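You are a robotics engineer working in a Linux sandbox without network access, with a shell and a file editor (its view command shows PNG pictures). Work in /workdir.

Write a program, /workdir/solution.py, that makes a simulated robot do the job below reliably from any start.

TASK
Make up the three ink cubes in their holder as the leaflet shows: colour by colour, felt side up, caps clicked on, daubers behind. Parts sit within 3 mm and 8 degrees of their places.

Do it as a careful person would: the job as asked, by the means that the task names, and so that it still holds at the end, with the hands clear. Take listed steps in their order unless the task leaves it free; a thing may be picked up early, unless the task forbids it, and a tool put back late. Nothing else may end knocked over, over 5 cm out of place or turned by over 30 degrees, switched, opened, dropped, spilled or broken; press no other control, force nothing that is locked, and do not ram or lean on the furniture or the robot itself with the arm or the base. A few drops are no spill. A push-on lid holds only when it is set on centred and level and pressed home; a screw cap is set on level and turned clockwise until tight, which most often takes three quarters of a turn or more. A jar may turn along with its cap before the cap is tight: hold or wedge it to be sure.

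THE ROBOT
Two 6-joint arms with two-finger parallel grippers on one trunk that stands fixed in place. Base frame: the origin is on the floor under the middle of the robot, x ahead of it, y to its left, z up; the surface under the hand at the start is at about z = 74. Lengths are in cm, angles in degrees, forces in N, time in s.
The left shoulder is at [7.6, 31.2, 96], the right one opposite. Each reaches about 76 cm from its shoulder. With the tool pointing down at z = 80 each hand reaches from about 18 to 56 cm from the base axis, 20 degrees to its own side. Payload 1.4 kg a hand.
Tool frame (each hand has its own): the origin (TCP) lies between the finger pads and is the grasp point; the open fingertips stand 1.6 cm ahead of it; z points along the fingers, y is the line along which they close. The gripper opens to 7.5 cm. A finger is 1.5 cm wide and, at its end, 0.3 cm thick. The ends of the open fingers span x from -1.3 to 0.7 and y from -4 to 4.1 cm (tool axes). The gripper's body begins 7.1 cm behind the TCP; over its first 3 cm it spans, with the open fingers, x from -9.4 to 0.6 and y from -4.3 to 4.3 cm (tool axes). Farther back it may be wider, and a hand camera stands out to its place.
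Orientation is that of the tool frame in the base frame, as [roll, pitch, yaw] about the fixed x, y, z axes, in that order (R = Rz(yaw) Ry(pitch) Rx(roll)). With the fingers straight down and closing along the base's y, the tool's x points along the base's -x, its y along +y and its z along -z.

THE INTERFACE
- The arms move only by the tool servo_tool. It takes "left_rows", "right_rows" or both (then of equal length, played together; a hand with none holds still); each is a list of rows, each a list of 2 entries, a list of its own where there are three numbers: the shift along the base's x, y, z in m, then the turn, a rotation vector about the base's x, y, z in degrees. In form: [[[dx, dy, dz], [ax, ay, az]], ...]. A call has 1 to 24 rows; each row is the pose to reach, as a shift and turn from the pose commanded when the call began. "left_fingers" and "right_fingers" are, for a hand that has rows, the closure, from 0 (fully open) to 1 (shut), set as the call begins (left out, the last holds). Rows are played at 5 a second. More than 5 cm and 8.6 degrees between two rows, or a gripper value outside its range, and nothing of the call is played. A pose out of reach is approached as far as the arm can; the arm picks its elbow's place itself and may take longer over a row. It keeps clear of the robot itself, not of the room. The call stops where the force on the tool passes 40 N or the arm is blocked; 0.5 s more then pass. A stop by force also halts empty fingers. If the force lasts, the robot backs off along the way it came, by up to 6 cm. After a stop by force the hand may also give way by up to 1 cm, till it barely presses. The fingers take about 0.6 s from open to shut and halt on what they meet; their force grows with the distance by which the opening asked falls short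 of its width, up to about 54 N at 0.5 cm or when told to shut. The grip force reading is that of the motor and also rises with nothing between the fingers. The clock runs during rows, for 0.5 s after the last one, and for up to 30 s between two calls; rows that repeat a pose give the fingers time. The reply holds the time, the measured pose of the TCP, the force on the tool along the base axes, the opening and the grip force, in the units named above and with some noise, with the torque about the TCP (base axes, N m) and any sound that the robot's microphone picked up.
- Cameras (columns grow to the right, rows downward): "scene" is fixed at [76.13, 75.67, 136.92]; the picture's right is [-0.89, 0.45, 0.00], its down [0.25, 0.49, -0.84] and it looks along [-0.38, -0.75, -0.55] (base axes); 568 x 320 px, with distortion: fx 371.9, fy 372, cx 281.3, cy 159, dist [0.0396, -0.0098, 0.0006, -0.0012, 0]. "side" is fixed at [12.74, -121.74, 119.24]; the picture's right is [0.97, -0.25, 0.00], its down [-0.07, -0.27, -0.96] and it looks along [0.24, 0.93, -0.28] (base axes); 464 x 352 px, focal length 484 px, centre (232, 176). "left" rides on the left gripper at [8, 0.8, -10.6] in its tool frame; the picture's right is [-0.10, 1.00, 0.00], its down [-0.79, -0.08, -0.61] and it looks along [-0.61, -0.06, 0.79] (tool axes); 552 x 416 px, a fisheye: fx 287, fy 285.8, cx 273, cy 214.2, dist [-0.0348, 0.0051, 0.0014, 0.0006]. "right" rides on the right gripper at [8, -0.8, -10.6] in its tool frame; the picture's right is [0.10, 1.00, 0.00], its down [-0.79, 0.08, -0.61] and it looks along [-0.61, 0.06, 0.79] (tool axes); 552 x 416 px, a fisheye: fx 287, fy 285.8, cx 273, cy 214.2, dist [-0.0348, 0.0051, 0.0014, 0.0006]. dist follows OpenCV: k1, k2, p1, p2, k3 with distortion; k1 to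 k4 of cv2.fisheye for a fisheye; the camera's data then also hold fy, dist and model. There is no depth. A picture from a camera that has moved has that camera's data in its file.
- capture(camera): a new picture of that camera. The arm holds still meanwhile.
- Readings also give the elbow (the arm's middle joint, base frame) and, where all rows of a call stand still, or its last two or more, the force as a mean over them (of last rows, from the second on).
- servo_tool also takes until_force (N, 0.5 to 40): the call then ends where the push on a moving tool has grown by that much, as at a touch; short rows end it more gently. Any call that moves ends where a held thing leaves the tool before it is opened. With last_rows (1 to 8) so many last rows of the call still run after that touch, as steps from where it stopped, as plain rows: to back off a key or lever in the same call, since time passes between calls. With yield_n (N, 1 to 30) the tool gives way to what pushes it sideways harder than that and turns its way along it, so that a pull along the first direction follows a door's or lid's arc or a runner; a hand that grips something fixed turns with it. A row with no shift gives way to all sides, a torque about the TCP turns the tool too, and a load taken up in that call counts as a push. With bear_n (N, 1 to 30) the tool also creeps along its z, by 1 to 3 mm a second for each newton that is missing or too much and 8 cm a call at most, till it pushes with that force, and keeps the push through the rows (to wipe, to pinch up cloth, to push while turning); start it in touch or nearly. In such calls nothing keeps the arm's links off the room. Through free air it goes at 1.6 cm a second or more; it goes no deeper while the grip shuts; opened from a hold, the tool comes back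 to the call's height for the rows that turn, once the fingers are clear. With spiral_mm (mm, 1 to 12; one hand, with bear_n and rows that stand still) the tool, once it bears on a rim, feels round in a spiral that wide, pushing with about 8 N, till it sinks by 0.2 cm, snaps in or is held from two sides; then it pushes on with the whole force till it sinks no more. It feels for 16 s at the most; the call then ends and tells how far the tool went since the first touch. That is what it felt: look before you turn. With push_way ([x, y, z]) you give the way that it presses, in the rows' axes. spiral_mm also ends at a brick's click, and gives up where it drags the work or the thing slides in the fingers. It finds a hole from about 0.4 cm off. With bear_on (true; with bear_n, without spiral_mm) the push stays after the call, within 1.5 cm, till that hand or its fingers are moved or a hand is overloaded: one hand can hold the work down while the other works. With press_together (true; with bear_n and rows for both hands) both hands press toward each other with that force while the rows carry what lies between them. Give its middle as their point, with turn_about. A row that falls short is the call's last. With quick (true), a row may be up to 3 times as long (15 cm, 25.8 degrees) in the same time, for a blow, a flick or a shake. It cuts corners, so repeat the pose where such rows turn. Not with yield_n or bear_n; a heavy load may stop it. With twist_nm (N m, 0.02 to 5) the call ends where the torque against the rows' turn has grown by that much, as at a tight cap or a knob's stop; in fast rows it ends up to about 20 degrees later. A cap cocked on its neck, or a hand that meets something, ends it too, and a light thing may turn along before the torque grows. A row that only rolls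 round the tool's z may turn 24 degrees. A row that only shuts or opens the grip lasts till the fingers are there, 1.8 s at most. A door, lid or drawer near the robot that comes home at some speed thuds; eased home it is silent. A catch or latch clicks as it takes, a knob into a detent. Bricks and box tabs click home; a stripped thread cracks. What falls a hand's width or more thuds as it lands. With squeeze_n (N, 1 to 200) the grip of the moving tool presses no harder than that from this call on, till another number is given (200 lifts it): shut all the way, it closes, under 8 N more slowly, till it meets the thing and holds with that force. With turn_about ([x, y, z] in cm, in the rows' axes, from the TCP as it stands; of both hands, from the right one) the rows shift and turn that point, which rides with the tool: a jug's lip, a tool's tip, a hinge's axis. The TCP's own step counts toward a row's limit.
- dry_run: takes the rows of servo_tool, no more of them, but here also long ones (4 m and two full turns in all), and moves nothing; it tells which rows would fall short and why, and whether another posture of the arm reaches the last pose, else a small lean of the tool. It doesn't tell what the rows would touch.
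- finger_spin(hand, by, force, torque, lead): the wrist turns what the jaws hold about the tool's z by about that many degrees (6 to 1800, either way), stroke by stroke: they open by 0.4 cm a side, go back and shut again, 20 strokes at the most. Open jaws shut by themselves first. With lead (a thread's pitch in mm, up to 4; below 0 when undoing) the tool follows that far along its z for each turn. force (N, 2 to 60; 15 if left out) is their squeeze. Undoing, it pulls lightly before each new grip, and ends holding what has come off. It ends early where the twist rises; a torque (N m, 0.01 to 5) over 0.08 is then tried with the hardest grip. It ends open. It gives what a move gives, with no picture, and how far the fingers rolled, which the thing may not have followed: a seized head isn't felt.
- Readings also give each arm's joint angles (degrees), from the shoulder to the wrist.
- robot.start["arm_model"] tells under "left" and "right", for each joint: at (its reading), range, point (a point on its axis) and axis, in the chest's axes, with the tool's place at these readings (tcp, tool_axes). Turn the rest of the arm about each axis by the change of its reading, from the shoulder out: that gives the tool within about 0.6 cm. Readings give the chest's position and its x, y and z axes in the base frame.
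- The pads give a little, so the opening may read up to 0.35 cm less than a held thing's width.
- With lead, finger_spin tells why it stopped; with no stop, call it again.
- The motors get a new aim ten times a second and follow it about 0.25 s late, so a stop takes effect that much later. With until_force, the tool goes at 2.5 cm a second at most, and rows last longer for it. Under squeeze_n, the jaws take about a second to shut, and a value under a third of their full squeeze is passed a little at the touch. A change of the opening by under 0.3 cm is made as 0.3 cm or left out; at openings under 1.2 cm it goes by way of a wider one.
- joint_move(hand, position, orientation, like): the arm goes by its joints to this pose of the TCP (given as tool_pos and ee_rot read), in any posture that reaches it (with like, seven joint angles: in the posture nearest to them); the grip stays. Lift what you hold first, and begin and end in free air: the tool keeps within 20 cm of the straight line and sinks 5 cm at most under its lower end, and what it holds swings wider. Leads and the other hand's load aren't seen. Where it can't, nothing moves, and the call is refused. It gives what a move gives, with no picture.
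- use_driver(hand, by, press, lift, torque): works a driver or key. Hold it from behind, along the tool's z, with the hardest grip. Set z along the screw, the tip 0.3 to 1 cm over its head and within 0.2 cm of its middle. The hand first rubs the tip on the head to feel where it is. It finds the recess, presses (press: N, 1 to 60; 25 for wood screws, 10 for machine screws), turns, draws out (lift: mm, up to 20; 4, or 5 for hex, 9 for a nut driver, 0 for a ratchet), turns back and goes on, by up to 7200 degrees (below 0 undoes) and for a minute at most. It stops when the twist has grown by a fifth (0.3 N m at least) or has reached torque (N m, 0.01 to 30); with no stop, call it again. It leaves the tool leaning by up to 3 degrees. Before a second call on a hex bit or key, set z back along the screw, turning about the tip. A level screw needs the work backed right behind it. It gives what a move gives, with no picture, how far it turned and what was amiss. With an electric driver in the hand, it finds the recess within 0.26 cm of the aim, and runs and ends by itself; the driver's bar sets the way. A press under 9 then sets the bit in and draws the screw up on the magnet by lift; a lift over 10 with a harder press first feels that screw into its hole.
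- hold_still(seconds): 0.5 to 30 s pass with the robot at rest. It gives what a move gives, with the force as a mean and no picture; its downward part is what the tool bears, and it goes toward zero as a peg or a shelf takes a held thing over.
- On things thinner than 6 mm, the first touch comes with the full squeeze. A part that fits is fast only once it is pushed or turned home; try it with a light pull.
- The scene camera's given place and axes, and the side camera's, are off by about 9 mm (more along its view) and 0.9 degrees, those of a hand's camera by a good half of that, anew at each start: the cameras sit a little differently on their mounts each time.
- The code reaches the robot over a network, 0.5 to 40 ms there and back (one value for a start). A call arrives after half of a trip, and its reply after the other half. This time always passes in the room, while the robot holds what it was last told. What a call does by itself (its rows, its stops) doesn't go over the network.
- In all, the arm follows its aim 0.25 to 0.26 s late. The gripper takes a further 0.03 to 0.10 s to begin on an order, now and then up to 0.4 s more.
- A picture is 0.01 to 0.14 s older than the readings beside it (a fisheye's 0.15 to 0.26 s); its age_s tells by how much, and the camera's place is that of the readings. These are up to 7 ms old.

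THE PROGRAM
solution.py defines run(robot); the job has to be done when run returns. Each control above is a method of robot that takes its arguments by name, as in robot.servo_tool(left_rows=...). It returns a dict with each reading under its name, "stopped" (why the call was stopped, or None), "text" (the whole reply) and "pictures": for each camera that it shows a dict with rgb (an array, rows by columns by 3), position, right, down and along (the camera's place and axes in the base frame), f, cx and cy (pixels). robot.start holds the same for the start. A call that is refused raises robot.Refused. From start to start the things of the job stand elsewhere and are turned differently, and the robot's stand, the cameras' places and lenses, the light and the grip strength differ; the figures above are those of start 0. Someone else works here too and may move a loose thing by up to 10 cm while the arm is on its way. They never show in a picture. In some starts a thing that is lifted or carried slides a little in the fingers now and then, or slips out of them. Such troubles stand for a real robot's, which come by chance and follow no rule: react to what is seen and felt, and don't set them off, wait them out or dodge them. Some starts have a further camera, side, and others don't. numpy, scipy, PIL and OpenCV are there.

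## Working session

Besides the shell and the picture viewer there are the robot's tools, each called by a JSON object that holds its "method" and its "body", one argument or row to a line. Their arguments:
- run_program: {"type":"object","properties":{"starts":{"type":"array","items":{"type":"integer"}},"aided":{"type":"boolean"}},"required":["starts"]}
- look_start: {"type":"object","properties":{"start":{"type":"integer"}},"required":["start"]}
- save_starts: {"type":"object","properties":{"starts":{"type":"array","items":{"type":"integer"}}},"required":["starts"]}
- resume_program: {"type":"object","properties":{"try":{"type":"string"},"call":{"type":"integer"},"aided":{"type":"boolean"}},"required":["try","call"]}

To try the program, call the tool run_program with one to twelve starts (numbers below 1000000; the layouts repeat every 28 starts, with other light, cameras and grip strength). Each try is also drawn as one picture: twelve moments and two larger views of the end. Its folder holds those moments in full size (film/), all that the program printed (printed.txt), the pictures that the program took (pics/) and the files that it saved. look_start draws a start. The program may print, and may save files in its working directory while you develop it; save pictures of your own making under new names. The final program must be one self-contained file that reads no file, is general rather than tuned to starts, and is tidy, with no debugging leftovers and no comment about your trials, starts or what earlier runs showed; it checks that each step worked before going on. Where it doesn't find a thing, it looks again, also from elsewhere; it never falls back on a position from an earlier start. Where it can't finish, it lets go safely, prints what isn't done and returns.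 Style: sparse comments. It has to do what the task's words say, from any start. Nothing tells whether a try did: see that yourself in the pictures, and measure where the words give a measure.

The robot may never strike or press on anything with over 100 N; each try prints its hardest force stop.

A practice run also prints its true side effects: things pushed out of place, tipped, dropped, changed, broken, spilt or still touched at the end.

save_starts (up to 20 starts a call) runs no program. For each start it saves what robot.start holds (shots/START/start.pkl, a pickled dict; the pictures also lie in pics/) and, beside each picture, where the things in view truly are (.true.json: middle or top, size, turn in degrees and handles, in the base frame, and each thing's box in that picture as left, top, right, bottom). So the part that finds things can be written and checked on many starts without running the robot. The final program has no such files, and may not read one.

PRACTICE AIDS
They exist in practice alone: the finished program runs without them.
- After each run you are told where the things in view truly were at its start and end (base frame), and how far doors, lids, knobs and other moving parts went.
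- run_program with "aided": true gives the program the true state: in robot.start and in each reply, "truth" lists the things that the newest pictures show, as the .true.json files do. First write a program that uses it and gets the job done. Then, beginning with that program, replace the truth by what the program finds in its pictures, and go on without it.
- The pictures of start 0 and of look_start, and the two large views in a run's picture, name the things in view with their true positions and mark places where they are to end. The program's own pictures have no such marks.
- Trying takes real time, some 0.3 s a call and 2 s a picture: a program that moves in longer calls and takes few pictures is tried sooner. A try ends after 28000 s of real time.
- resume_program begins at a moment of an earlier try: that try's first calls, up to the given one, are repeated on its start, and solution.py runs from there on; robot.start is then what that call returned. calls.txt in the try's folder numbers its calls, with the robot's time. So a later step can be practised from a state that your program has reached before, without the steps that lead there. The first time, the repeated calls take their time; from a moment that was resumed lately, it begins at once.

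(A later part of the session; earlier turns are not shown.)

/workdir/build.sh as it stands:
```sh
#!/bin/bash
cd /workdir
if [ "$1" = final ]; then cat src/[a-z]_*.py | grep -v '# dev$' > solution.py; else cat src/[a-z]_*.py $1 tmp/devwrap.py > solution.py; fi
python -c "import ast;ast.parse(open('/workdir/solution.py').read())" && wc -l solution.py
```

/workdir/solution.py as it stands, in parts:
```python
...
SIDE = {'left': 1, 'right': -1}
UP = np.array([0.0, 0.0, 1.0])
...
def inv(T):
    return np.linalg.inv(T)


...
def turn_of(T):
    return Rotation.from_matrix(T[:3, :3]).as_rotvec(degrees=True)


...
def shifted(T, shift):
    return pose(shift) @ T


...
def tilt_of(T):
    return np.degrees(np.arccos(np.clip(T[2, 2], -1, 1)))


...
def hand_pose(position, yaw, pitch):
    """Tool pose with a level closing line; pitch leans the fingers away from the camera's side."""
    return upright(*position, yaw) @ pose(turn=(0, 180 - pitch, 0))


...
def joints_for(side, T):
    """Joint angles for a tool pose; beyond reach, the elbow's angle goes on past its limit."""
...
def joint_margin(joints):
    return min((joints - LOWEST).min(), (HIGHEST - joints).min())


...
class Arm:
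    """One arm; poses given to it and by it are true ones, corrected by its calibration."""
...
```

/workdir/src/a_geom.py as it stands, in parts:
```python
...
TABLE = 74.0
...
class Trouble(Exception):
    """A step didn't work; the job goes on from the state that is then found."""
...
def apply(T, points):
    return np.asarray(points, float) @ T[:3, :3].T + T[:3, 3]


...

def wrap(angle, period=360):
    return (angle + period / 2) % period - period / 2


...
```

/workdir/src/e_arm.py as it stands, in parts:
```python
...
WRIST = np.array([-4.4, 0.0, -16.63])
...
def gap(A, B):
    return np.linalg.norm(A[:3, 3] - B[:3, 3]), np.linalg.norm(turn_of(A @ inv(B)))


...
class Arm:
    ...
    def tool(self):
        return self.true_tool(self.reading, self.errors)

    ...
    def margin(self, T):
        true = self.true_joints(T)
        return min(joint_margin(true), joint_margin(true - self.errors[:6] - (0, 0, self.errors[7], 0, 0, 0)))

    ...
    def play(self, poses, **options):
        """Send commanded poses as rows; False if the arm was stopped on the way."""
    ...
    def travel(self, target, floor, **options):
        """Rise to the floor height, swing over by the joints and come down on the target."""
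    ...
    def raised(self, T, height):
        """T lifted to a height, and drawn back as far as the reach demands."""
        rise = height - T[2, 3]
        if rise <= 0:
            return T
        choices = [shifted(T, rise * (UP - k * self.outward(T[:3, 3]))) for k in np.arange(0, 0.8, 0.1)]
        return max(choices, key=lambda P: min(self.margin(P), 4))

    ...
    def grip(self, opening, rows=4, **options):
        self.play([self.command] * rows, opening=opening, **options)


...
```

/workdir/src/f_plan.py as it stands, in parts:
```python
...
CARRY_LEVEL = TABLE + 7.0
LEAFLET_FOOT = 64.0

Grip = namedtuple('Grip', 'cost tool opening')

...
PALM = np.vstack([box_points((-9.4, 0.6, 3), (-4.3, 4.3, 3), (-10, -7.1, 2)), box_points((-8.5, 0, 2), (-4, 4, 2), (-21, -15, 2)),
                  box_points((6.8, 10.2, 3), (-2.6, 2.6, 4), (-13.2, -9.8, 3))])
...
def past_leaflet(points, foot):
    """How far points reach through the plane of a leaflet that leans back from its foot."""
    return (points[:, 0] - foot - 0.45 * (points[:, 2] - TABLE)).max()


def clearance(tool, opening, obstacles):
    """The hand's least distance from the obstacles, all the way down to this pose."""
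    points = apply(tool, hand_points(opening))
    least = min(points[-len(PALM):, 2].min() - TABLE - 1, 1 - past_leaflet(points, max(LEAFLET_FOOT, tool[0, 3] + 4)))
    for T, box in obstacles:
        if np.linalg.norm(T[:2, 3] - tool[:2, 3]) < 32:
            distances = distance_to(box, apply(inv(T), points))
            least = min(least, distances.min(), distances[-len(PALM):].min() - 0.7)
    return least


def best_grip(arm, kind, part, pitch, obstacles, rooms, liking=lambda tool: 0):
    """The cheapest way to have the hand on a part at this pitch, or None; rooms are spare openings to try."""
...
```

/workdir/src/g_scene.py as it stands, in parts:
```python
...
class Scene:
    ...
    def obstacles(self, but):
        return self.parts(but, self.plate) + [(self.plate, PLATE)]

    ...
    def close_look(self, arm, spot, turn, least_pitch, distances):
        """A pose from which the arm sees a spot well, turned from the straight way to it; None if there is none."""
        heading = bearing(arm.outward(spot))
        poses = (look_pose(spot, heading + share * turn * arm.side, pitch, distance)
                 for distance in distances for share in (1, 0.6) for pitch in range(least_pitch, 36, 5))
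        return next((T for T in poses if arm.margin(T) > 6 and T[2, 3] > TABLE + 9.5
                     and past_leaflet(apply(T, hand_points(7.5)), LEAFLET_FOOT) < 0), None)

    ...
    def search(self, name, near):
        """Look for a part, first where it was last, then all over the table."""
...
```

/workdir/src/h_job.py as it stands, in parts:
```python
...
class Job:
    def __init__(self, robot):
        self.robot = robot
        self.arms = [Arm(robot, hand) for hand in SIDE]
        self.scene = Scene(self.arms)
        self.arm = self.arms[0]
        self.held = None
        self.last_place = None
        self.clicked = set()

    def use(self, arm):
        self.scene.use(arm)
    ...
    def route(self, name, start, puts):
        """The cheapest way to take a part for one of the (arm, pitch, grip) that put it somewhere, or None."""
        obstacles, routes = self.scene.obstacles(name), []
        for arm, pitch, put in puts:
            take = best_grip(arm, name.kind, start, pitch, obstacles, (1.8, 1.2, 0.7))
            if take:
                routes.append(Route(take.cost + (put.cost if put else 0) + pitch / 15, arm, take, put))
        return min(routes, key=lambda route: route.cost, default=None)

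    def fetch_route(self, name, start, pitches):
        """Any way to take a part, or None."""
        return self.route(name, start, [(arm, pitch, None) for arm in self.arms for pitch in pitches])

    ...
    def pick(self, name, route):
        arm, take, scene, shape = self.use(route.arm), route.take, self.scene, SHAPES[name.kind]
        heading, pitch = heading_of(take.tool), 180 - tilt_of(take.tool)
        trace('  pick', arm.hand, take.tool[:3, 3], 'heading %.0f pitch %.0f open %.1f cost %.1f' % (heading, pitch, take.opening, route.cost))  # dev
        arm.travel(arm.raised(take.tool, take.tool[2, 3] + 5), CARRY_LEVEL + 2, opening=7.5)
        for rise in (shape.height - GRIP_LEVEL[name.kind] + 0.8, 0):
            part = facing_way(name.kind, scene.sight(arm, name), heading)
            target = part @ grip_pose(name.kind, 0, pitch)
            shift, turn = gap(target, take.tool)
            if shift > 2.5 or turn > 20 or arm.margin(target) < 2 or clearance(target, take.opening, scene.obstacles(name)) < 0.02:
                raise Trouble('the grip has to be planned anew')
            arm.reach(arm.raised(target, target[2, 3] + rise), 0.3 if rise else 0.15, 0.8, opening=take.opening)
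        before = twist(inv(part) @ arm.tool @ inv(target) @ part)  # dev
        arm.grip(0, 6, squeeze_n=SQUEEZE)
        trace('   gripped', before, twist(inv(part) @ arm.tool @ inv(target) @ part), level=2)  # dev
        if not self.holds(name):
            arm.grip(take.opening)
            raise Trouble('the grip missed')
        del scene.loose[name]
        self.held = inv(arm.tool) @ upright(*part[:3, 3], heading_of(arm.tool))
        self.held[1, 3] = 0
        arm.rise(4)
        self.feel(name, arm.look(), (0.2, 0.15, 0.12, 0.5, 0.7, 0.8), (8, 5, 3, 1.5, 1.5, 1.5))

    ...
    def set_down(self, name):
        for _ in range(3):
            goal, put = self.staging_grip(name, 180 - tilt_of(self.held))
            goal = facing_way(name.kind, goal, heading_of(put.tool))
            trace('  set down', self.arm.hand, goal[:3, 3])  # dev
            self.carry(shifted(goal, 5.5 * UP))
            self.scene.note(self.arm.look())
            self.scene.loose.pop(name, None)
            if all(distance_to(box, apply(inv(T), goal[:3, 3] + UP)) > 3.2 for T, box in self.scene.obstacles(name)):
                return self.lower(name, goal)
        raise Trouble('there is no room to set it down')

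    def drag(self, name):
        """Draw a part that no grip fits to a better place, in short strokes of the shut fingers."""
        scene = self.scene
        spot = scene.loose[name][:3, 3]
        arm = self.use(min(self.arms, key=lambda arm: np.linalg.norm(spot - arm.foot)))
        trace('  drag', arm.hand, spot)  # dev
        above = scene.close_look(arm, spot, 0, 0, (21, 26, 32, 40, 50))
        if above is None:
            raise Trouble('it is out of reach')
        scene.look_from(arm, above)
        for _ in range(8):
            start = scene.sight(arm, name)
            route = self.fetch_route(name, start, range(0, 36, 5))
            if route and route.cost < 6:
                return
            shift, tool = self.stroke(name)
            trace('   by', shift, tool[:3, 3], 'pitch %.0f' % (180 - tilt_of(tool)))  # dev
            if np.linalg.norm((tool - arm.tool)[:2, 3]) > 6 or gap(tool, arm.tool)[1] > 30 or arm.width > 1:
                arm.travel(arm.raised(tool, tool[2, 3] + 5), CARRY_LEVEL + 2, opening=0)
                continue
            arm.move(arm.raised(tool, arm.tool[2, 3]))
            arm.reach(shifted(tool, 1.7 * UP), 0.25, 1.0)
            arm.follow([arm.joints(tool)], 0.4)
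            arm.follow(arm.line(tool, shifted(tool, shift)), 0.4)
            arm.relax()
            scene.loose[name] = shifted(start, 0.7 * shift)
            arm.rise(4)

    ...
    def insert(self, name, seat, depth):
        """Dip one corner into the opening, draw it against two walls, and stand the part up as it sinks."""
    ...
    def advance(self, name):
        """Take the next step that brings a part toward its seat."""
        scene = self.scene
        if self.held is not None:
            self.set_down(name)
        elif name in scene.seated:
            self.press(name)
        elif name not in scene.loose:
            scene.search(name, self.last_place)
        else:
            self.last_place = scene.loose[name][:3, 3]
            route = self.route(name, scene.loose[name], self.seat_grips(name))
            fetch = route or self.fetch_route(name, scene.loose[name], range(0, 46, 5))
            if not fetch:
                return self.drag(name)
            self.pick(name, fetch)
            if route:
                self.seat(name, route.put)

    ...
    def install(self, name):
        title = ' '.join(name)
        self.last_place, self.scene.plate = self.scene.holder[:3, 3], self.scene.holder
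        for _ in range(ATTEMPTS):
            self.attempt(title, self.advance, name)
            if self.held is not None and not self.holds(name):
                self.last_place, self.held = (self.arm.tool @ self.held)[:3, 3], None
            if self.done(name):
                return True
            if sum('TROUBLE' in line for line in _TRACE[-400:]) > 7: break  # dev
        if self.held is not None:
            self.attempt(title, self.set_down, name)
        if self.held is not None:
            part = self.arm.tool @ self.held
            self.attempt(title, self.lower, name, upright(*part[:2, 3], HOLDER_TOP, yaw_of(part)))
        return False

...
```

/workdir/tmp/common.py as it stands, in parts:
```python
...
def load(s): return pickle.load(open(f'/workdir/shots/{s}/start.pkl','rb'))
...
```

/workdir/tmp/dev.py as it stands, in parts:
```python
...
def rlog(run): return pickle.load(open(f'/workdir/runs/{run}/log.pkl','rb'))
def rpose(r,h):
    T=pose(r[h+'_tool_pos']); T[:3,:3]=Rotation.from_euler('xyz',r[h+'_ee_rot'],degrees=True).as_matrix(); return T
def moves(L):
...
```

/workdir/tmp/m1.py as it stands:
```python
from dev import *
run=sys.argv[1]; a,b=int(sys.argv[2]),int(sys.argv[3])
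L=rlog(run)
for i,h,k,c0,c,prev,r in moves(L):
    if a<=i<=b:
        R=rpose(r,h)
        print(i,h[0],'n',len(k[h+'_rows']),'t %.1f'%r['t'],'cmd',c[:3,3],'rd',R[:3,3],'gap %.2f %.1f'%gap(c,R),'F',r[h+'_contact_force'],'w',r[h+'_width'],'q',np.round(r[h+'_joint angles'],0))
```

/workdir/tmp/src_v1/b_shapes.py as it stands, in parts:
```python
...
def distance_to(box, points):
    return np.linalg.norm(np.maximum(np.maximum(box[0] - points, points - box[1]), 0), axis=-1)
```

{"method": "run_program", "body": {
  "starts": [8,9,10,11,12,13],
  "aided": true
}}

```text
start 8: the program ran to its end; ended at 842 s after 469 calls; force stops 0; side effects: none; picture: runs/020_start8/film.png
truly, at the start (base frame, cm): orange cube base middle [47.8, -39.4, 75.0], turned -4.0 degrees; orange felt insert middle [41.0, -3.9, 74.7], turned -165.0 degrees; orange ink dauber middle [53.2, 29.0, 76.4], turned -124.0 degrees; purple cube base middle [44.5, 20.6, 75.0], turned 49.0 degrees; purple felt insert middle [60.0, 1.8, 74.7], turned 153.0 degrees; purple ink dauber middle [35.3, -18.4, 76.4], turned 64.0 degrees; teal cube base middle [31.6, 22.4, 75.0], turned 90.0 degrees; teal felt insert middle [54.4, -17.4, 74.7], turned -94.0 degrees; teal ink dauber middle [61.9, -5.1, 76.4], turned -96.0 degrees; orange cube cap middle [39.7, 31.3, 74.8], turned 66.0 degrees; purple cube cap middle [41.7, -21.9, 74.8], turned -53.0 degrees; teal cube cap middle [64.8, 21.3, 74.8], turned -118.0 degrees
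truly, at the end (base frame, cm): orange cube base middle [46.8, 7.4, 76.3], turned 0.0 degrees; orange felt insert middle [46.8, 7.4, 77.4], turned 180.0 degrees; orange ink dauber middle [52.6, 7.5, 77.7], turned -123.0 degrees; purple cube base middle [46.8, 0.0, 76.3], turned 90.0 degrees; purple felt insert middle [46.7, 0.1, 77.4], turned -180.0 degrees; purple ink dauber middle [52.6, 0.0, 77.7], turned 108.0 degrees; teal cube base middle [46.8, -7.6, 76.3], turned -180.0 degrees; teal felt insert middle [46.8, -7.6, 77.4], turned -90.0 degrees; teal ink dauber middle [52.5, -7.6, 77.7], turned -140.0 degrees; orange cube cap middle [46.8, 7.4, 77.7], turned 90.0 degrees; purple cube cap middle [46.8, 0.0, 77.7], turned -90.0 degrees; teal cube cap middle [46.8, -7.6, 77.7], turned -90.0 degrees
orange cap: the grip has to be planned anew
calls 470 pics 112 cpu 24

start 9: the program ran to its end; ended at 291 s after 168 calls; force stops 0; side effects: none; picture: runs/020_start9/film.png
truly, at the start (base frame, cm): orange cube base middle [51.9, -40.3, 75.0], turned 144.0 degrees; orange felt insert middle [62.0, -18.5, 74.7], turned -47.0 degrees; orange ink dauber middle [52.7, 25.4, 76.4], turned 173.0 degrees; purple cube base middle [24.9, 20.5, 75.0], turned 0.0 degrees; purple felt insert middle [57.9, 5.1, 74.7], turned 84.0 degrees; purple ink dauber middle [31.8, -18.4, 76.4], turned -85.0 degrees; teal cube base middle [40.9, 13.2, 75.0], turned 50.0 degrees; teal felt insert middle [31.2, -4.8, 74.7], turned 24.0 degrees; teal ink dauber middle [53.4, -20.9, 76.4], turned -68.0 degrees; orange cube cap middle [48.2, 31.6, 74.8], turned -93.0 degrees; purple cube cap middle [45.7, -22.6, 74.8], turned -86.0 degrees; teal cube cap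 middle [58.4, 30.9, 74.8], turned 75.0 degrees
truly, at the end (base frame, cm): orange cube base middle [51.9, -40.3, 75.0], turned 144.0 degrees; orange felt insert middle [62.0, -18.5, 74.7], turned -47.0 degrees; orange ink dauber middle [52.7, 25.4, 76.4], turned 173.0 degrees; purple cube base middle [24.9, 20.5, 75.0], turned 0.0 degrees; purple felt insert middle [57.9, 5.1, 74.7], turned 84.0 degrees; purple ink dauber middle [31.8, -18.4, 76.4], turned -85.0 degrees; teal cube base middle [46.8, -7.5, 76.4], turned 90.0 degrees; teal felt insert middle [31.2, -4.8, 74.7], turned 24.0 degrees; teal ink dauber middle [53.4, -20.9, 76.4], turned -68.0 degrees; orange cube cap middle [48.2, 31.6, 74.8], turned -93.0 degrees; purple cube cap middle [45.7, -22.6, 74.8], turned -86.0 degrees; teal cube cap middle [58.4, 30.9, 74.8], turned 75.0 degrees
purple base: a pose was out of reach
purple base: a pose was out of reach
purple base: a pose was out of reach
purple base: a pose was out of reach
purple base: a pose was out of reach
purple base: a pose was out of reach
purple base: a pose was out of reach
purple base: a pose was out of reach
Not done: purple base, orange base, teal felt, purple felt, orange felt, teal cap, purple cap, orange cap, teal dauber, purple dauber, orange dauber
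calls 169 pics 44 cpu 17

start 10: the program ran to its end; ended at 922 s after 510 calls; force stops 0; side effects: none; picture: runs/020_start10/film.png
truly, at the start (base frame, cm): orange cube base middle [55.8, -41.8, 75.0], turned -126.0 degrees; orange felt insert middle [68.4, -30.0, 74.7], turned 72.0 degrees; orange ink dauber middle [40.6, 24.6, 76.4], turned -119.0 degrees; purple cube base middle [42.0, 15.8, 75.0], turned 154.0 degrees; purple felt insert middle [59.2, -5.6, 74.7], turned 128.0 degrees; purple ink dauber middle [43.1, -27.1, 76.4], turned -125.0 degrees; teal cube base middle [37.7, 32.7, 75.0], turned 32.0 degrees; teal felt insert middle [59.4, 1.5, 74.7], turned 92.0 degrees; teal ink dauber middle [55.0, -19.4, 76.4], turned 180.0 degrees; orange cube cap middle [58.9, 19.7, 74.8], turned -87.0 degrees; purple cube cap middle [38.8, -10.6, 74.8], turned -49.0 degrees; teal cube cap middle [68.4, 26.3, 74.8], turned -120.0 degrees
truly, at the end (base frame, cm): orange cube base middle [46.8, 7.5, 76.3], turned -90.0 degrees; orange felt insert middle [46.8, 7.5, 77.4], turned -180.0 degrees; orange ink dauber middle [52.6, 7.5, 77.7], turned -102.0 degrees; purple cube base middle [46.8, 0.0, 76.3], turned 180.0 degrees; purple felt insert middle [46.8, 0.0, 77.4], turned 90.0 degrees; purple ink dauber middle [52.6, -0.1, 77.7], turned -110.0 degrees; teal cube base middle [46.8, -7.5, 76.3], turned 0.0 degrees; teal felt insert middle [46.8, -7.5, 77.4], turned 0.0 degrees; teal ink dauber middle [52.6, -7.5, 77.7], turned 166.0 degrees; orange cube cap middle [46.8, 7.5, 77.7], turned -90.0 degrees; purple cube cap middle [46.8, 0.0, 77.7], turned -90.0 degrees; teal cube cap middle [46.8, -7.5, 77.7], turned -180.0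 degrees
calls 511 pics 114 cpu 22

start 11: the program ran to its end; ended at 907 s after 532 calls; force stops 0; side effects: none; picture: runs/020_start11/film.png
truly, at the start (base frame, cm): orange cube base middle [58.2, -38.8, 75.0], turned -155.0 degrees; orange felt insert middle [66.8, -23.1, 74.7], turned -180.0 degrees; orange ink dauber middle [65.1, 7.9, 76.4], turned -94.0 degrees; purple cube base middle [57.8, -7.0, 75.0], turned -58.0 degrees; purple felt insert middle [56.7, -21.4, 74.7], turned 12.0 degrees; purple ink dauber middle [47.7, -44.1, 76.4], turned -63.0 degrees; teal cube base middle [32.6, -4.5, 75.0], turned 127.0 degrees; teal felt insert middle [40.9, -15.3, 74.7], turned 162.0 degrees; teal ink dauber middle [58.2, -32.8, 76.4], turned 179.0 degrees; orange cube cap middle [52.8, 9.3, 74.8], turned -114.0 degrees; purple cube cap middle [47.7, -33.0, 74.8], turned 104.0 degrees; teal cube cap middle [65.9, 17.2, 74.8], turned 76.0 degrees
truly, at the end (base frame, cm): orange cube base middle [46.8, -7.5, 76.3], turned 180.0 degrees; orange felt insert middle [46.8, -7.5, 77.4], turned 179.0 degrees; orange ink dauber middle [52.6, -7.5, 77.7], turned -170.0 degrees; purple cube base middle [46.7, -15.0, 76.3], turned -90.0 degrees; purple felt insert middle [46.7, -15.0, 77.4], turned 0.0 degrees; purple ink dauber middle [52.6, -15.0, 77.7], turned -49.0 degrees; teal cube base middle [46.8, -22.5, 76.3], turned 90.0 degrees; teal felt insert middle [46.9, -22.5, 77.4], turned 180.0 degrees; teal ink dauber middle [52.5, -22.5, 77.7], turned 179.0 degrees; orange cube cap middle [46.8, -7.5, 77.7], turned -90.0 degrees; purple cube cap middle [46.7, -15.0, 77.7], turned 90.0 degrees; teal cube cap middle [46.8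, -22.5, 77.7], turned 0.0 degrees
purple cap: the grip has to be planned anew
calls 533 pics 118 cpu 23

start 12: the program ran to its end; ended at 889 s after 504 calls; force stops 0; side effects: none; picture: runs/020_start12/film.png
truly, at the start (base frame, cm): orange cube base middle [59.3, -39.1, 75.0], turned 21.0 degrees; orange felt insert middle [43.2, -24.2, 74.7], turned 81.0 degrees; orange ink dauber middle [53.9, 24.2, 76.4], turned -76.0 degrees; purple cube base middle [40.2, -8.9, 75.0], turned 147.0 degrees; purple felt insert middle [48.7, 26.8, 74.7], turned -141.0 degrees; purple ink dauber middle [36.0, -32.0, 76.4], turned -74.0 degrees; teal cube base middle [55.4, 12.9, 75.0], turned 24.0 degrees; teal felt insert middle [60.0, -11.3, 74.7], turned 88.0 degrees; teal ink dauber middle [58.5, -19.1, 76.4], turned -51.0 degrees; orange cube cap middle [39.1, 26.2, 74.8], turned -117.0 degrees; purple cube cap middle [33.0, -18.8, 74.8], turned -118.0 degrees; teal cube cap middle [63.2, 19.8, 74.8], turned -84.0 degrees
truly, at the end (base frame, cm): orange cube base middle [46.8, 2.4, 76.3], turned 0.0 degrees; orange felt insert middle [46.8, 2.4, 77.4], turned 90.0 degrees; orange ink dauber middle [52.6, 2.5, 77.7], turned -76.0 degrees; purple cube base middle [46.8, -5.0, 76.3], turned 180.0 degrees; purple felt insert middle [46.8, -4.9, 77.4], turned -90.0 degrees; purple ink dauber middle [52.6, -5.0, 77.7], turned -59.0 degrees; teal cube base middle [46.8, -12.5, 76.3], turned -90.0 degrees; teal felt insert middle [46.8, -12.5, 77.4], turned 0.0 degrees; teal ink dauber middle [52.6, -12.5, 77.7], turned -66.0 degrees; orange cube cap middle [46.8, 2.4, 77.7], turned -90.0 degrees; purple cube cap middle [46.8, -5.0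, 77.7], turned 180.0 degrees; teal cube cap middle [46.8, -12.5, 77.7], turned 180.0 degrees
teal felt: it is not where it was
calls 505 pics 117 cpu 25

start 13: the program ran to its end; ended at 979 s after 563 calls; force stops 0; side effects: none; picture: runs/020_start13/film.png
truly, at the start (base frame, cm): orange cube base middle [36.2, -21.5, 75.0], turned -35.0 degrees; orange felt insert middle [58.6, -46.5, 74.7], turned 1.0 degrees; orange ink dauber middle [64.7, 2.1, 76.4], turned -127.0 degrees; purple cube base middle [57.9, 2.3, 75.0], turned -126.0 degrees; purple felt insert middle [62.9, -7.1, 74.7], turned -44.0 degrees; purple ink dauber middle [39.4, -28.9, 76.4], turned 66.0 degrees; teal cube base middle [40.3, 22.0, 75.0], turned 22.0 degrees; teal felt insert middle [48.0, -45.1, 74.7], turned -144.0 degrees; teal ink dauber middle [48.6, -37.5, 76.4], turned -77.0 degrees; orange cube cap middle [51.0, 18.3, 74.8], turned -54.0 degrees; purple cube cap middle [40.7, -34.3, 74.8], turned -92.0 degrees; teal cube cap middle [50.3, 2.3, 74.8], turned -108.0 degrees
truly, at the end (base frame, cm): orange cube base middle [46.8, -7.6, 76.3], turned -90.0 degrees; orange felt insert middle [46.8, -7.6, 77.4], turned 0.0 degrees; orange ink dauber middle [52.5, -7.6, 77.7], turned 171.0 degrees; purple cube base middle [46.7, -15.0, 76.3], turned 180.0 degrees; purple felt insert middle [46.8, -15.0, 77.4], turned -90.0 degrees; purple ink dauber middle [52.6, -15.0, 77.7], turned 65.0 degrees; teal cube base middle [46.7, -22.5, 76.3], turned -90.0 degrees; teal felt insert middle [46.8, -22.5, 77.4], turned -90.0 degrees; teal ink dauber middle [52.5, -22.5, 77.7], turned -63.0 degrees; orange cube cap middle [46.8, -7.6, 77.7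], turned 0.0 degrees; purple cube cap middle [46.7, -15.0, 77.7], turned 0.0 degrees; teal cube cap middle [46.7, -22.5, 77.7], turned -90.0 degrees
teal cap: it is held too low
calls 564 pics 126 cpu 24
```

```bash
cd /workdir/tmp && grep -v '^\.' ../runs/020_start9/trace.txt | sed -n '1,24p' | cut -c1-330; python m1.py 020_start9 88 97 | cut -c1-190; grep -h gripped ../runs/020_start1[0-3]/trace.txt | sed 's/.*gripped//; s/[][]/ /g' | python -c "
import sys,numpy as np; np.set_printoptions(precision=2,suppress=True); a=np.loadtxt(sys.stdin); print(a.mean(0),a.std(0))"; for s in 8 10 11 12 13; do grep -E ' seat ' ../runs/020_start$s/trace.txt | awk '{printf "%s:%s ", substr($3,1,1), $NF}'; echo; done
```

```text
   58 survey [46.97 -0.09 76.00  0.00  0.00 -0.13] 12 sights 9 18 tips 2
   58 teal base
   58   pick left [40.82 13.51 76.66] heading -39 pitch 25 open 5.8 cost 3.3
   64    holder 59 62 [-0.26  0.21  0.09  0.27  0.66 -0.04]
   68    held 50 60 [-0.05 -0.02 -0.04  0.14  0.36  0.05] | slid 49 60 [-0.14 -0.03 -0.06  0.03  3.02 -0.20]  w 3.91
   68   seat left heading -0 margin 23 tip 0.93
   81    sunk [-0.03  0.06  0.08  0.13  0.20  0.15]
   85    seated 38 50 [ 0.00 -0.00  0.04 -0.25 -0.17 -0.05]
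   85 purple base
   85   pick left [24.83 20.88 76.66] heading 3 pitch 10 open 5.8 cost 2.7
   93   !! None ["left hand out of reach, approached as far as the arm can: row 4 (row 4: the arm would meet the robot's body; short by 0.6 cm and 0.0 degrees)"]
   93   TROUBLE a pose was out of reach
   96   pick left [24.82 20.50 76.71] heading -1 pitch 10 open 5.8 cost 2.7
  103   !! None ["left hand out of reach, approached as far as the arm can: row 4 (row 4: the arm would meet the robot's body; short by 0.4 cm and 0.0 degrees)"]
  103   TROUBLE a pose was out of reach
  106   pick left [24.79 20.57 76.79] heading -0 pitch 10 open 5.8 cost 2.7
  113   !! None ["left hand out of reach, approached as far as the arm can: row 4 (row 4: the arm would meet the robot's body; short by 0.6 cm and 0.0 degrees)"]
  113   TROUBLE a pose was out of reach
  116   pick left [24.81 20.64 76.76] heading -1 pitch 10 open 5.8 cost 2.7
  123   !! None ["left hand out of reach, approached as far as the arm can: row 4 (row 4: the arm would meet the robot's body; short by 0.5 cm and 0.0 degrees)"]
  123   TROUBLE a pose was out of reach
  126   pick left [24.78 20.62 76.76] heading -1 pitch 10 open 5.8 cost 2.7
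  133   !! None ["left hand out of reach, approached as far as the arm can: row 4 (row 4: the arm would meet the robot's body; short by 0.5 cm and 0.0 degrees)"]
  133   TROUBLE a pose was out of reach
88 l n 20 t 180.6 cmd [24.79 20.37 83.12] rd [24.78 20.31 83.1 ] gap 0.06 0.3 F [0.8, -0.8, -0.2] w 7.5 q [ 26.  -4.   0. 144.  30.  95.  28.]
89 l n 6 t 182.3 cmd [24.67 20.44 81.62] rd [24.71 20.33 81.68] gap 0.13 0.1 F [-1.7, 0.3, 0.3] w 7.5 q [ 26.  -2.   0. 146.  26.  96.  28.]
91 l n 10 t 184.9 cmd [24.71 20.13 78.6 ] rd [24.85 20.14 78.6 ] gap 0.14 0.7 F [0.1, 0.2, 0.2] w 5.7 q [ 27.   5.   0. 148.  16.  95.  25.]
93 l n 8 t 186.3 cmd [24.67 19.99 76.67] rd [24.8  20.08 77.55] gap 0.89 0.8 F [0.0, 0.1, 1.4] w 5.7 q [ 27.   8.   0. 149.  12.  95.  25.]
94 l n 6 t 188.0 cmd [24.62 20.01 80.67] rd [24.54 20.22 81.25] gap 0.62 0.6 F [-0.7, 0.0, -0.8] w 5.7 q [ 27.  -1.   0. 146.  24.  95.  25.]
95 l n 5 t 189.5 cmd [24.62 20.01 82.17] rd [24.57 20.26 82.81] gap 0.68 0.5 F [-0.9, 0.1, -0.2] w 5.7 q [ 27.  -4.   0. 144.  29.  95.  25.]
96 l n 4 t 190.8 cmd [24.62 20.01 81.17] rd [24.72 20.19 81.99] gap 0.84 0.6 F [-0.8, 0.5, 0.5] w 5.7 q [ 27.  -2.   0. 145.  26.  95.  25.]
97 l n 6 t 192.5 cmd [24.8  19.92 82.57] rd [24.75 20.17 83.17] gap 0.65 0.5 F [-0.9, 0.2, -0.9] w 5.7 q [ 27.  -4.   0. 144.  30.  95.  25.]
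[-0.04 -0.   -0.04 -0.01  0.11  0.02 -0.06  0.   -0.14 -0.01  0.16  0.01] [0.05 0.05 0.05 0.13 0.12 0.14 0.08 0.07 0.14 0.17 0.16 0.12]
l:0.91 l:0.81 r:0.83 r:0.73 l:0.82 l:0.47 l:0.50 r:0.50 l:0.44 r:2.53 l:2.50 l:2.56 
l:0.69 l:0.83 r:0.85 r:0.75 r:0.62 l:0.90 r:0.67 r:0.73 l:0.29 r:2.65 r:2.55 l:2.37 
r:0.71 r:0.89 r:0.79 r:0.74 r:0.79 r:0.87 r:0.40 r:0.54 l:0.43 r:2.41 r:2.33 r:2.61 
r:0.85 r:0.95 r:0.90 r:0.81 l:0.96 r:0.85 r:0.54 r:0.49 l:0.54 r:2.29 r:2.54 l:2.49 
r:0.87 r:0.83 r:0.94 r:0.68 r:0.72 r:1.04 r:0.05 r:0.46 r:0.53 l:0.66 r:2.70 r:2.41 r:2.28 
```

```bash
cd /workdir/tmp && cat > r4.py <<'E'
from dev import *
rows=[]
for run in sys.argv[1:]:
    L=rlog(run); M=list(moves(L))
    for (i0,h0,k0,_,_,p0,r0),(i,h,k,c0,c,prev,r) in zip(M,M[1:]):
        if 'squeeze_n' in k:
            A,B=rpose(prev,h),rpose(r,h); Z=rpose(p0,h)
            rows.append(np.r_[(c-A)[2,3],(B-A)[2,3],(A-Z)[2,3],180-tilt_of(A),np.linalg.norm(A[:2,3]-(6,30*SIDE[h])),r[h+'_width'],np.array(r[h+'_joint angles'])[[1,3,4]]-np.array(prev[h+'_joint angles'])[[1,3,4]]])
rows=np.array(rows); o=np.argsort(rows[:,1]); print(rows[o][::4]); print(np.corrcoef(rows.T)[1])
E
python r4.py 020_start8 020_start10 020_start11 020_start12 020_start13
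cat > exp_body.py <<'E'

def run(robot):
    import pickle, re
    arm = Arm(robot, 'left'); out = []
    for heading in (-90, -45, 0, 45, 90):
        for pitch in (0, 15, 30):
            for y in (0, 10, 20, 30, 40):
                poses = [hand_pose((x, y, 76.5), heading, pitch) for x in range(40, 13, -2)]
                poses = [shifted(poses[0], 10 * UP)] + [T for T in poses if joint_margin(joints_for(1, T)) > 0]
                rows = [[((T[:3, 3] - arm.command[:3, 3]) / 100).tolist(), turn_of(T @ inv(arm.command)).tolist()] for T in poses]
                r = robot.dry_run(left_rows=rows)
                out.append((heading, pitch, y, poses, r['text']))
    pickle.dump(out, open('body.pkl', 'wb'))
    print(out[37][4][:1500])
E
cd .. && cat src/[a-z]_*.py tmp/exp_body.py > solution.py
```

```text
[[-0.33 -0.47 -1.69 25.47 55.06  3.95  0.3   0.4  -0.4 ]
 [-0.37 -0.29 -1.28 35.42 60.96  2.7   0.4  -0.2   0.2 ]
 [-0.28 -0.26 -2.82 13.27 43.74  2.15  0.2   0.2  -0.3 ]
 [-0.33 -0.22 -1.74  8.23 46.97  3.94  0.3  -0.1   0.  ]
 [-0.43 -0.2  -0.29 37.4  61.28  3.94  0.    0.4  -0.4 ]
 [-0.23 -0.19 -1.67  6.59 29.59  3.95  0.3   0.1  -0.2 ]
 [-0.34 -0.18 -1.26 15.2  47.37  2.7   0.4  -0.3   0.4 ]
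 [-0.33 -0.16 -1.14  6.61 38.75  2.7   0.    0.2  -0.2 ]
 [-0.24 -0.14  0.09 29.7  59.6   3.95 -0.1   0.4  -0.1 ]
 [-0.19 -0.13 -1.28  8.95 37.66  2.69  0.2   0.   -0.1 ]
 [-0.24 -0.12 -2.04 16.71 38.86  3.91  0.2   0.   -0.1 ]
 [-0.05 -0.1   0.16 23.42 52.88  3.9  -0.1   0.5  -0.5 ]
 [-0.25 -0.08  0.06 29.39 57.94  3.93  0.    0.   -0.2 ]
 [-0.29 -0.06 -2.06 30.22 50.85  3.91  0.1   0.   -0.2 ]
 [-0.18 -0.05  0.03  2.12 34.43  3.94  0.    0.1  -0.2 ]
 [ 0.04 -0.02  0.02 21.12 29.8   2.13  0.    0.    0.  ]
 [-0.04  0.01  0.02 24.99 47.98  2.13  0.    0.   -0.1 ]
 [ 0.2   0.09 -0.06 20.42 50.18  2.11 -0.1  -0.1   0.3 ]
 [ 0.48  0.14  0.15 40.53 62.13  2.7  -0.1  -0.1   0.4 ]]
[ 0.81  1.    0.54  0.04 -0.08 -0.06 -0.62 -0.37  0.45]
```

{"method": "run_program", "body": {
  "starts": [9],
  "aided": true
}}

```text
start 9: the program ran to its end; ended at 1 s after 75 calls; force stops 0; side effects: none; picture: runs/021_start9/film.png
truly, at the start (base frame, cm): orange cube base middle [51.9, -40.3, 75.0], turned 144.0 degrees; orange felt insert middle [62.0, -18.5, 74.7], turned -47.0 degrees; orange ink dauber middle [52.7, 25.4, 76.4], turned 173.0 degrees; purple cube base middle [24.9, 20.5, 75.0], turned 0.0 degrees; purple felt insert middle [57.9, 5.1, 74.7], turned 84.0 degrees; purple ink dauber middle [31.8, -18.4, 76.4], turned -85.0 degrees; teal cube base middle [40.9, 13.2, 75.0], turned 50.0 degrees; teal felt insert middle [31.2, -4.8, 74.7], turned 24.0 degrees; teal ink dauber middle [53.4, -20.9, 76.4], turned -68.0 degrees; orange cube cap middle [48.2, 31.6, 74.8], turned -93.0 degrees; purple cube cap middle [45.7, -22.6, 74.8], turned -86.0 degrees; teal cube cap middle [58.4, 30.9, 74.8], turned 75.0 degrees
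truly, at the end (base frame, cm): orange cube base middle [51.9, -40.3, 75.0], turned 144.0 degrees; orange felt insert middle [62.0, -18.5, 74.7], turned -47.0 degrees; orange ink dauber middle [52.7, 25.4, 76.4], turned 173.0 degrees; purple cube base middle [24.9, 20.5, 75.0], turned 0.0 degrees; purple felt insert middle [57.9, 5.1, 74.7], turned 84.0 degrees; purple ink dauber middle [31.8, -18.4, 76.4], turned -85.0 degrees; teal cube base middle [40.9, 13.2, 75.0], turned 50.0 degrees; teal felt insert middle [31.2, -4.8, 74.7], turned 24.0 degrees; teal ink dauber middle [53.4, -20.9, 76.4], turned -68.0 degrees; orange cube cap middle [48.2, 31.6, 74.8], turned -93.0 degrees; purple cube cap middle [45.7, -22.6, 74.8], turned -86.0 degrees; teal cube cap middle [58.4, 30.9, 74.8], turned 75.0 degrees
left hand would fall short: row 8, 9, 10, 11, 12, 13, 14, 15 (row 8: the arm would meet the robot's body; short by 1.5 cm and 0.0 degrees; no clear posture reaches the last pose from here)
```

```bash
cd /workdir/tmp && cat > r5.py <<'E'
from dev import *
import re
out=pickle.load(open('/workdir/runs/021_start9/body.pkl','rb'))
for h,p,y,poses,text in out:
    m=re.search(r"row (\d+): ([^;]*); short by ([\d.]+)",text)
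    if not m: print(h,p,y,'free to',poses[-1][0,3]); continue
    i=int(m.group(1))-1; T=poses[i]
    if 'body' not in m.group(2): print(h,p,y,m.group(2),T[0,3]); continue
    T=shifted(T,(float(m.group(3)),0,0))
    print(h,p,y,'x %.1f'%T[0,3],'cam',apply(T,(9,0,-11.5)),'wrist',apply(T,WRIST),'q',joints_for(1,T).round())
E
python r5.py; python - <<'E'
import sys; sys.path.insert(0,'/workdir/tmp')
from common import *
r=load(0)['arm_model']; print({k:(v if k not in('left','right') else '') for k,v in r.items()})
E
```

```text
-90 0 0 the arm would meet the other arm 40.0
-90 0 10 the arm would meet the other arm 26.0
-90 0 20 x 22.7 cam [22.7 29.  88. ] wrist [22.7  15.6  93.13] q [ 41.  14. 147.  19.  90. -49.]
-90 0 30 x 22.7 cam [22.7 39.  88. ] wrist [22.7  25.6  93.13] q [ 15.   5. 158.  17.  90. -75.]
-90 0 40 x 22.7 cam [22.7 49.  88. ] wrist [22.7  35.6  93.13] q [ -19.    6.  157.   17.   90. -109.]
-90 15 0 the arm would meet the other arm 40.0
-90 15 10 x 22.7 cam [22.7  21.67 85.28] wrist [22.7  10.05 93.7 ] q [ 50.  17. 141.  11.  80. -39.]
-90 15 20 x 22.7 cam [22.7  31.67 85.28] wrist [22.7  20.05 93.7 ] q [ 31.   6. 155.  11.  77. -58.]
-90 15 30 x 22.7 cam [22.7  41.67 85.28] wrist [22.7  30.05 93.7 ] q [ -0.   3. 159.  19.  75. -90.]
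-90 15 40 free to 26.0
-90 30 0 the arm would meet the other arm 40.0
-90 30 10 x 22.7 cam [22.7  23.54 81.96] wrist [22.7 14.5 93.1] q [ 43.  12. 152.  -5.  68. -43.]
-90 30 20 x 22.7 cam [22.7  33.54 81.96] wrist [22.7 24.5 93.1] q [ 18.   4. 160.   6.  62. -69.]
-90 30 30 x 22.7 cam [22.7  43.54 81.96] wrist [22.7 34.5 93.1] q [ -15.    8.  155.   25.   61. -107.]
-90 30 40 free to 38.0
-45 0 0 the arm would meet the other arm 40.0
-45 0 10 the arm would meet the other arm 22.0
-45 0 20 x 21.3 cam [14.94 26.36 88.  ] wrist [24.41 16.89 93.13] q [ 35.  15. 146.  20.  90. -10.]
-45 0 30 x 21.3 cam [14.94 36.36 88.  ] wrist [24.41 26.89 93.13] q [ 10.   8. 155.  17.  90. -35.]
-45 0 40 x 21.3 cam [14.94 46.36 88.  ] wrist [24.41 36.89 93.13] q [-21.  10. 152.  18.  90. -66.]
-45 15 0 the arm would meet the other arm 40.0
-45 15 10 x 25.7 cam [17.45 18.25 85.28] wrist [25.66 10.04 93.7 ] q [ 45.  19. 137.   9.  90.   0.]
-45 15 20 x 25.7 cam [17.45 28.25 85.28] wrist [25.66 20.04 93.7 ] q [ 27.  10. 151.   5.  85. -18.]
-45 15 30 x 25.7 cam [17.45 38.25 85.28] wrist [25.66 30.04 93.7 ] q [ -0.   6. 155.   8.  79. -44.]
-45 15 40 x 22.5 cam [14.25 48.25 85.28] wrist [22.46 40.04 93.7 ] q [-31.   7. 154.  16.  75. -76.]
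-45 30 0 the arm would meet the other arm 40.0
-45 30 10 x 27.1 cam [17.52 19.58 81.96] wrist [23.91 13.19 93.1 ] q [ 43.  15. 150. -15.  89.  -2.]
-45 30 20 x 27.1 cam [17.52 29.58 81.96] wrist [23.91 23.19 93.1 ] q [ 21.   6. 162. -15.  78. -21.]
-45 30 30 x 27.1 cam [17.52 39.58 81.96] wrist [23.91 33.19 93.1 ] q [-10.   4. 161.  -4.  66. -51.]
-45 30 40 x 23.4 cam [13.82 49.58 81.96] wrist [20.21 43.19 93.1 ] q [-43.   9. 153.  16.  60. -88.]
0 0 0 the arm would meet the other arm 40.0
0 0 10 x 17.3 cam [ 8.3 10.  88. ] wrist [21.7  10.   93.13] q [ 52.  19. 139.  22.  90.  52.]
0 0 20 x 18.7 cam [ 9.7 20.  88. ] wrist [23.1  20.   93.13] q [ 30.  10. 152.  18.  90.  30.]
0 0 30 x 20.7 cam [11.7 30.  88. ] wrist [25.1  30.   93.13] q [ -0.   9. 154.  17.  90.   0.]
0 0 40 x 17.3 cam [ 8.3 40.  88. ] wrist [21.7  40.   93.13] q [-32.   8. 155.  17.  90. -32.]
0 15 0 the arm would meet the other arm 40.0
0 15 10 x 29.5 cam [17.83 10.   85.28] wrist [29.45 10.   93.7 ] q [ 40.  24. 129.  15. 100.  39.]
0 15 20 x 29.5 cam [17.83 20.   85.28] wrist [29.45 20.   93.7 ] q [ 23.  16. 143.   8.  96.  22.]
0 15 30 x 29.5 cam [17.83 30.   85.28] wrist [29.45 30.   93.7 ] q [ -0.  12. 148.   5.  90.   0.]
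0 15 40 x 29.5 cam [17.83 40.   85.28] wrist [29.45 40.   93.7 ] q [-23.  16. 143.   8.  84. -22.]
0 30 0 the arm would meet the other arm 40.0
0 30 10 x 31.3 cam [17.76 10.   81.96] wrist [26.8 10.  93.1] q [ 44.  21. 138.  -1. 110.  40.]
0 30 20 x 31.3 cam [17.76 20.   81.96] wrist [26.8 20.  93.1] q [ 26.  12. 153. -13. 103.  23.]
0 30 30 x 31.3 cam [17.76 30.   81.96] wrist [26.8 30.  93.1] q [ -0.   8. 159. -17.  90.   0.]
0 30 40 x 31.4 cam [17.86 40.   81.96] wrist [26.9 40.  93.1] q [-26.  12. 153. -13.  78. -23.]
45 0 0 the arm would meet the other arm 36.0
45 0 10 x 21.2 cam [14.84  3.64 88.  ] wrist [24.31 13.11 93.13] q [ 43.  18. 140.  22.  90.  88.]
45 0 20 x 21.2 cam [14.84 13.64 88.  ] wrist [24.31 23.11 93.13] q [ 21.  10. 153.  18.  90.  66.]
45 0 30 x 21.2 cam [14.84 23.64 88.  ] wrist [24.31 33.11 93.13] q [-10.   8. 155.  17.  90.  35.]
45 0 40 x 20.7 cam [14.34 33.64 88.  ] wrist [23.81 43.11 93.13] q [-36.  14. 147.  19.  90.   9.]
45 15 0 the arm would meet the other arm 40.0
45 15 10 x 26.8 cam [18.55  1.75 85.28] wrist [26.76  9.96 93.7 ] q [ 44.  23. 130.  27. 105.  89.]
45 15 20 x 26.8 cam [18.55 11.75 85.28] wrist [26.76 19.96 93.7 ] q [ 26.  13. 146.  16. 104.  70.]
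45 15 30 x 26.8 cam [18.55 21.75 85.28] wrist [26.76 29.96 93.7 ] q [  0.   8. 153.   8. 101.  44.]
45 15 40 x 26.8 cam [18.55 31.75 85.28] wrist [26.76 39.96 93.7 ] q [-26.  11. 149.   6.  95.  19.]
45 30 0 the arm would meet the other arm 40.0
45 30 10 the arm would meet the other arm 28.0
45 30 20 x 28.5 cam [18.92 10.42 81.96] wrist [25.31 16.81 93.1 ] q [ 34.  15. 146.  13. 119.  78.]
45 30 30 x 28.5 cam [18.92 20.42 81.96] wrist [25.31 26.81 93.1 ] q [  9.   7. 158.  -4. 114.  50.]
45 30 40 x 28.5 cam [18.92 30.42 81.96] wrist [25.31 36.81 93.1 ] q [-19.   8. 159. -14. 102.  23.]
90 0 0 joint 6 at its end (1 is at the shoulder) 40.0
90 0 10 free to 36.0
90 0 20 x 22.7 cam [22.7 11.  88. ] wrist [22.7  24.4  93.13] q [ 19.   6. 157.  17.  90. 109.]
90 0 30 x 22.7 cam [22.7 21.  88. ] wrist [22.7  34.4  93.13] q [-15.   5. 158.  17.  90.  75.]
90 0 40 x 22.7 cam [22.7 31.  88. ] wrist [22.7  44.4  93.13] q [-41.  14. 147.  19.  90.  49.]
90 15 0 the arm would meet the other arm 40.0
90 15 10 joint 6 at its end (1 is at the shoulder) 40.0
90 15 20 free to 26.0
90 15 30 x 22.7 cam [22.7  18.33 85.28] wrist [22.7  29.95 93.7 ] q [  0.   3. 159.  19. 105.  90.]
90 15 40 x 22.7 cam [22.7  28.33 85.28] wrist [22.7  39.95 93.7 ] q [-31.   6. 155.  11. 103.  58.]
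90 30 0 the arm would meet the other arm 40.0
90 30 10 joint 6 at its end (1 is at the shoulder) 40.0
90 30 20 free to 38.0
90 30 30 x 22.7 cam [22.7  16.46 81.96] wrist [22.7 25.5 93.1] q [ 15.   8. 155.  25. 119. 107.]
90 30 40 x 22.7 cam [22.7  26.46 81.96] wrist [22.7 35.5 93.1] q [-18.   4. 160.   6. 118.  69.]
{'left': '', 'right': ''}
```

View /workdir/start0/pics/000_side.png

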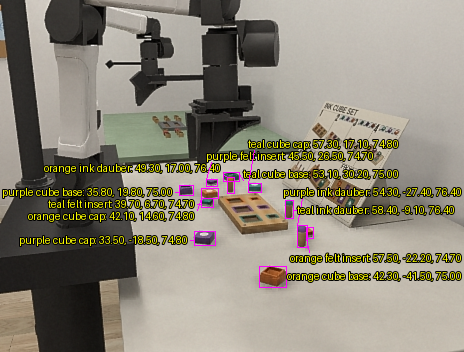

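```bash
cd /workdir && python - <<'E'
def sub(f,a,b,n=1):
    s=open(f).read(); assert s.count(a)==n,(f,a,s.count(a)); open(f,'w').write(s.replace(a,b))
sub('src/a_geom.py','''def wrap(angle''','''def pitch_of(tool):
    return np.degrees(np.arctan2(-tool[2, 0], -tool[2, 2]))


def wrap(angle''')
f='src/e_arm.py'
sub(f,"self.play([self.command] * rows, opening=opening, **options)","self.play([self.reading] * rows, opening=opening, **options)")
f='src/f_plan.py'
sub(f,"LEAFLET_FOOT = 64.0\n","LEAFLET_FOOT = 64.0\nTRUNK = np.array([[-30, -60, 0], [17.0, 60, 86.2]])\n")
sub(f,'''    least = min(points[-len(PALM):, 2].min() - TABLE - 1, 1 - past_leaflet(points, max(LEAFLET_FOOT, tool[0, 3] + 4)))
''','''    least = min(points[-len(PALM):, 2].min() - TABLE - 1, distance_to(TRUNK, points).min(),
                1 - past_leaflet(points, max(LEAFLET_FOOT, tool[0, 3] + 4)))
''')
f='src/g_scene.py'
sub(f,"if arm.margin(T) > 6 and T[2, 3] > TABLE + 9.5\n","if arm.margin(T) > 6 and T[2, 3] > TABLE + 9.5 and clearance(T, 7.5, ()) > 0\n")
f='src/h_job.py'
sub(f,"180 - tilt_of(take.tool)","pitch_of(take.tool)")
sub(f,"180 - tilt_of(self.held)","pitch_of(inv(self.held))")
sub(f,"self.fetch_route(name, scene.loose[name], range(0, 46, 5))","self.fetch_route(name, scene.loose[name], range(-10, 46, 5))")
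sub(f,"self.fetch_route(name, start, range(0, 36, 5))","self.fetch_route(name, start, range(-10, 36, 5))")
sub(f,"+ pitch / 15, arm, take, put))","+ abs(pitch) / 15, arm, take, put))")
sub(f,'''        obstacles, routes = self.scene.obstacles(name), []
        for arm, pitch, put in puts:
            take = best_grip(arm, name.kind, start, pitch, obstacles, (1.8, 1.2, 0.7))
''','''        obstacles, routes = self.scene.obstacles(name), []

        def tried(tool):
            return 1.5 * sum(shift < 2 and turn < 8 for shift, turn in (gap(tool, T) for T in self.tried))

        for arm, pitch, put in puts:
            take = best_grip(arm, name.kind, start, pitch, obstacles, (1.8, 1.2, 0.7), tried)
''')
sub(f,"        self.clicked = set()\n","        self.clicked = set()\n        self.tried = []\n")
sub(f,"        arm.travel(arm.raised(take.tool, take.tool[2, 3] + 5), CARRY_LEVEL + 2, opening=7.5)\n","        self.tried.append(take.tool)\n        arm.travel(arm.raised(take.tool, take.tool[2, 3] + 5), CARRY_LEVEL + 2, opening=7.5)\n")
sub(f,"                raise Trouble('the grip has to be planned anew')\n","                self.tried.pop()\n                raise Trouble('the grip has to be planned anew')\n")
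sub(f,"self.last_place, self.scene.plate = self.scene.holder[:3, 3], self.scene.holder","self.last_place, self.scene.plate, self.tried = self.scene.holder[:3, 3], self.scene.holder, []")
E
./build.sh; python - <<'E'
import sys; sys.path.insert(0,'/workdir/tmp')
from common import *
print([ (s,np.round(load(s)['left_tool_pos']).tolist(),np.round(load(s)['right_tool_pos']).tolist()) for s in (0,1,2,3,9,10,17,23)])
E
```

```text
1505 solution.py
[(0, [25.0, 48.0, 100.0], [27.0, -44.0, 101.0]), (1, [30.0, 14.0, 102.0], [26.0, -46.0, 99.0]), (2, [31.0, 14.0, 96.0], [31.0, -12.0, 96.0]), (3, [31.0, 25.0, 96.0], [31.0, -38.0, 96.0]), (9, [35.0, 18.0, 96.0], [27.0, -6.0, 96.0]), (10, [30.0, 14.0, 96.0], [31.0, -12.0, 96.0]), (17, [30.0, 14.0, 96.0], [27.0, -45.0, 96.0]), (23, [34.0, 20.0, 96.0], [31.0, -12.0, 96.0])]
```

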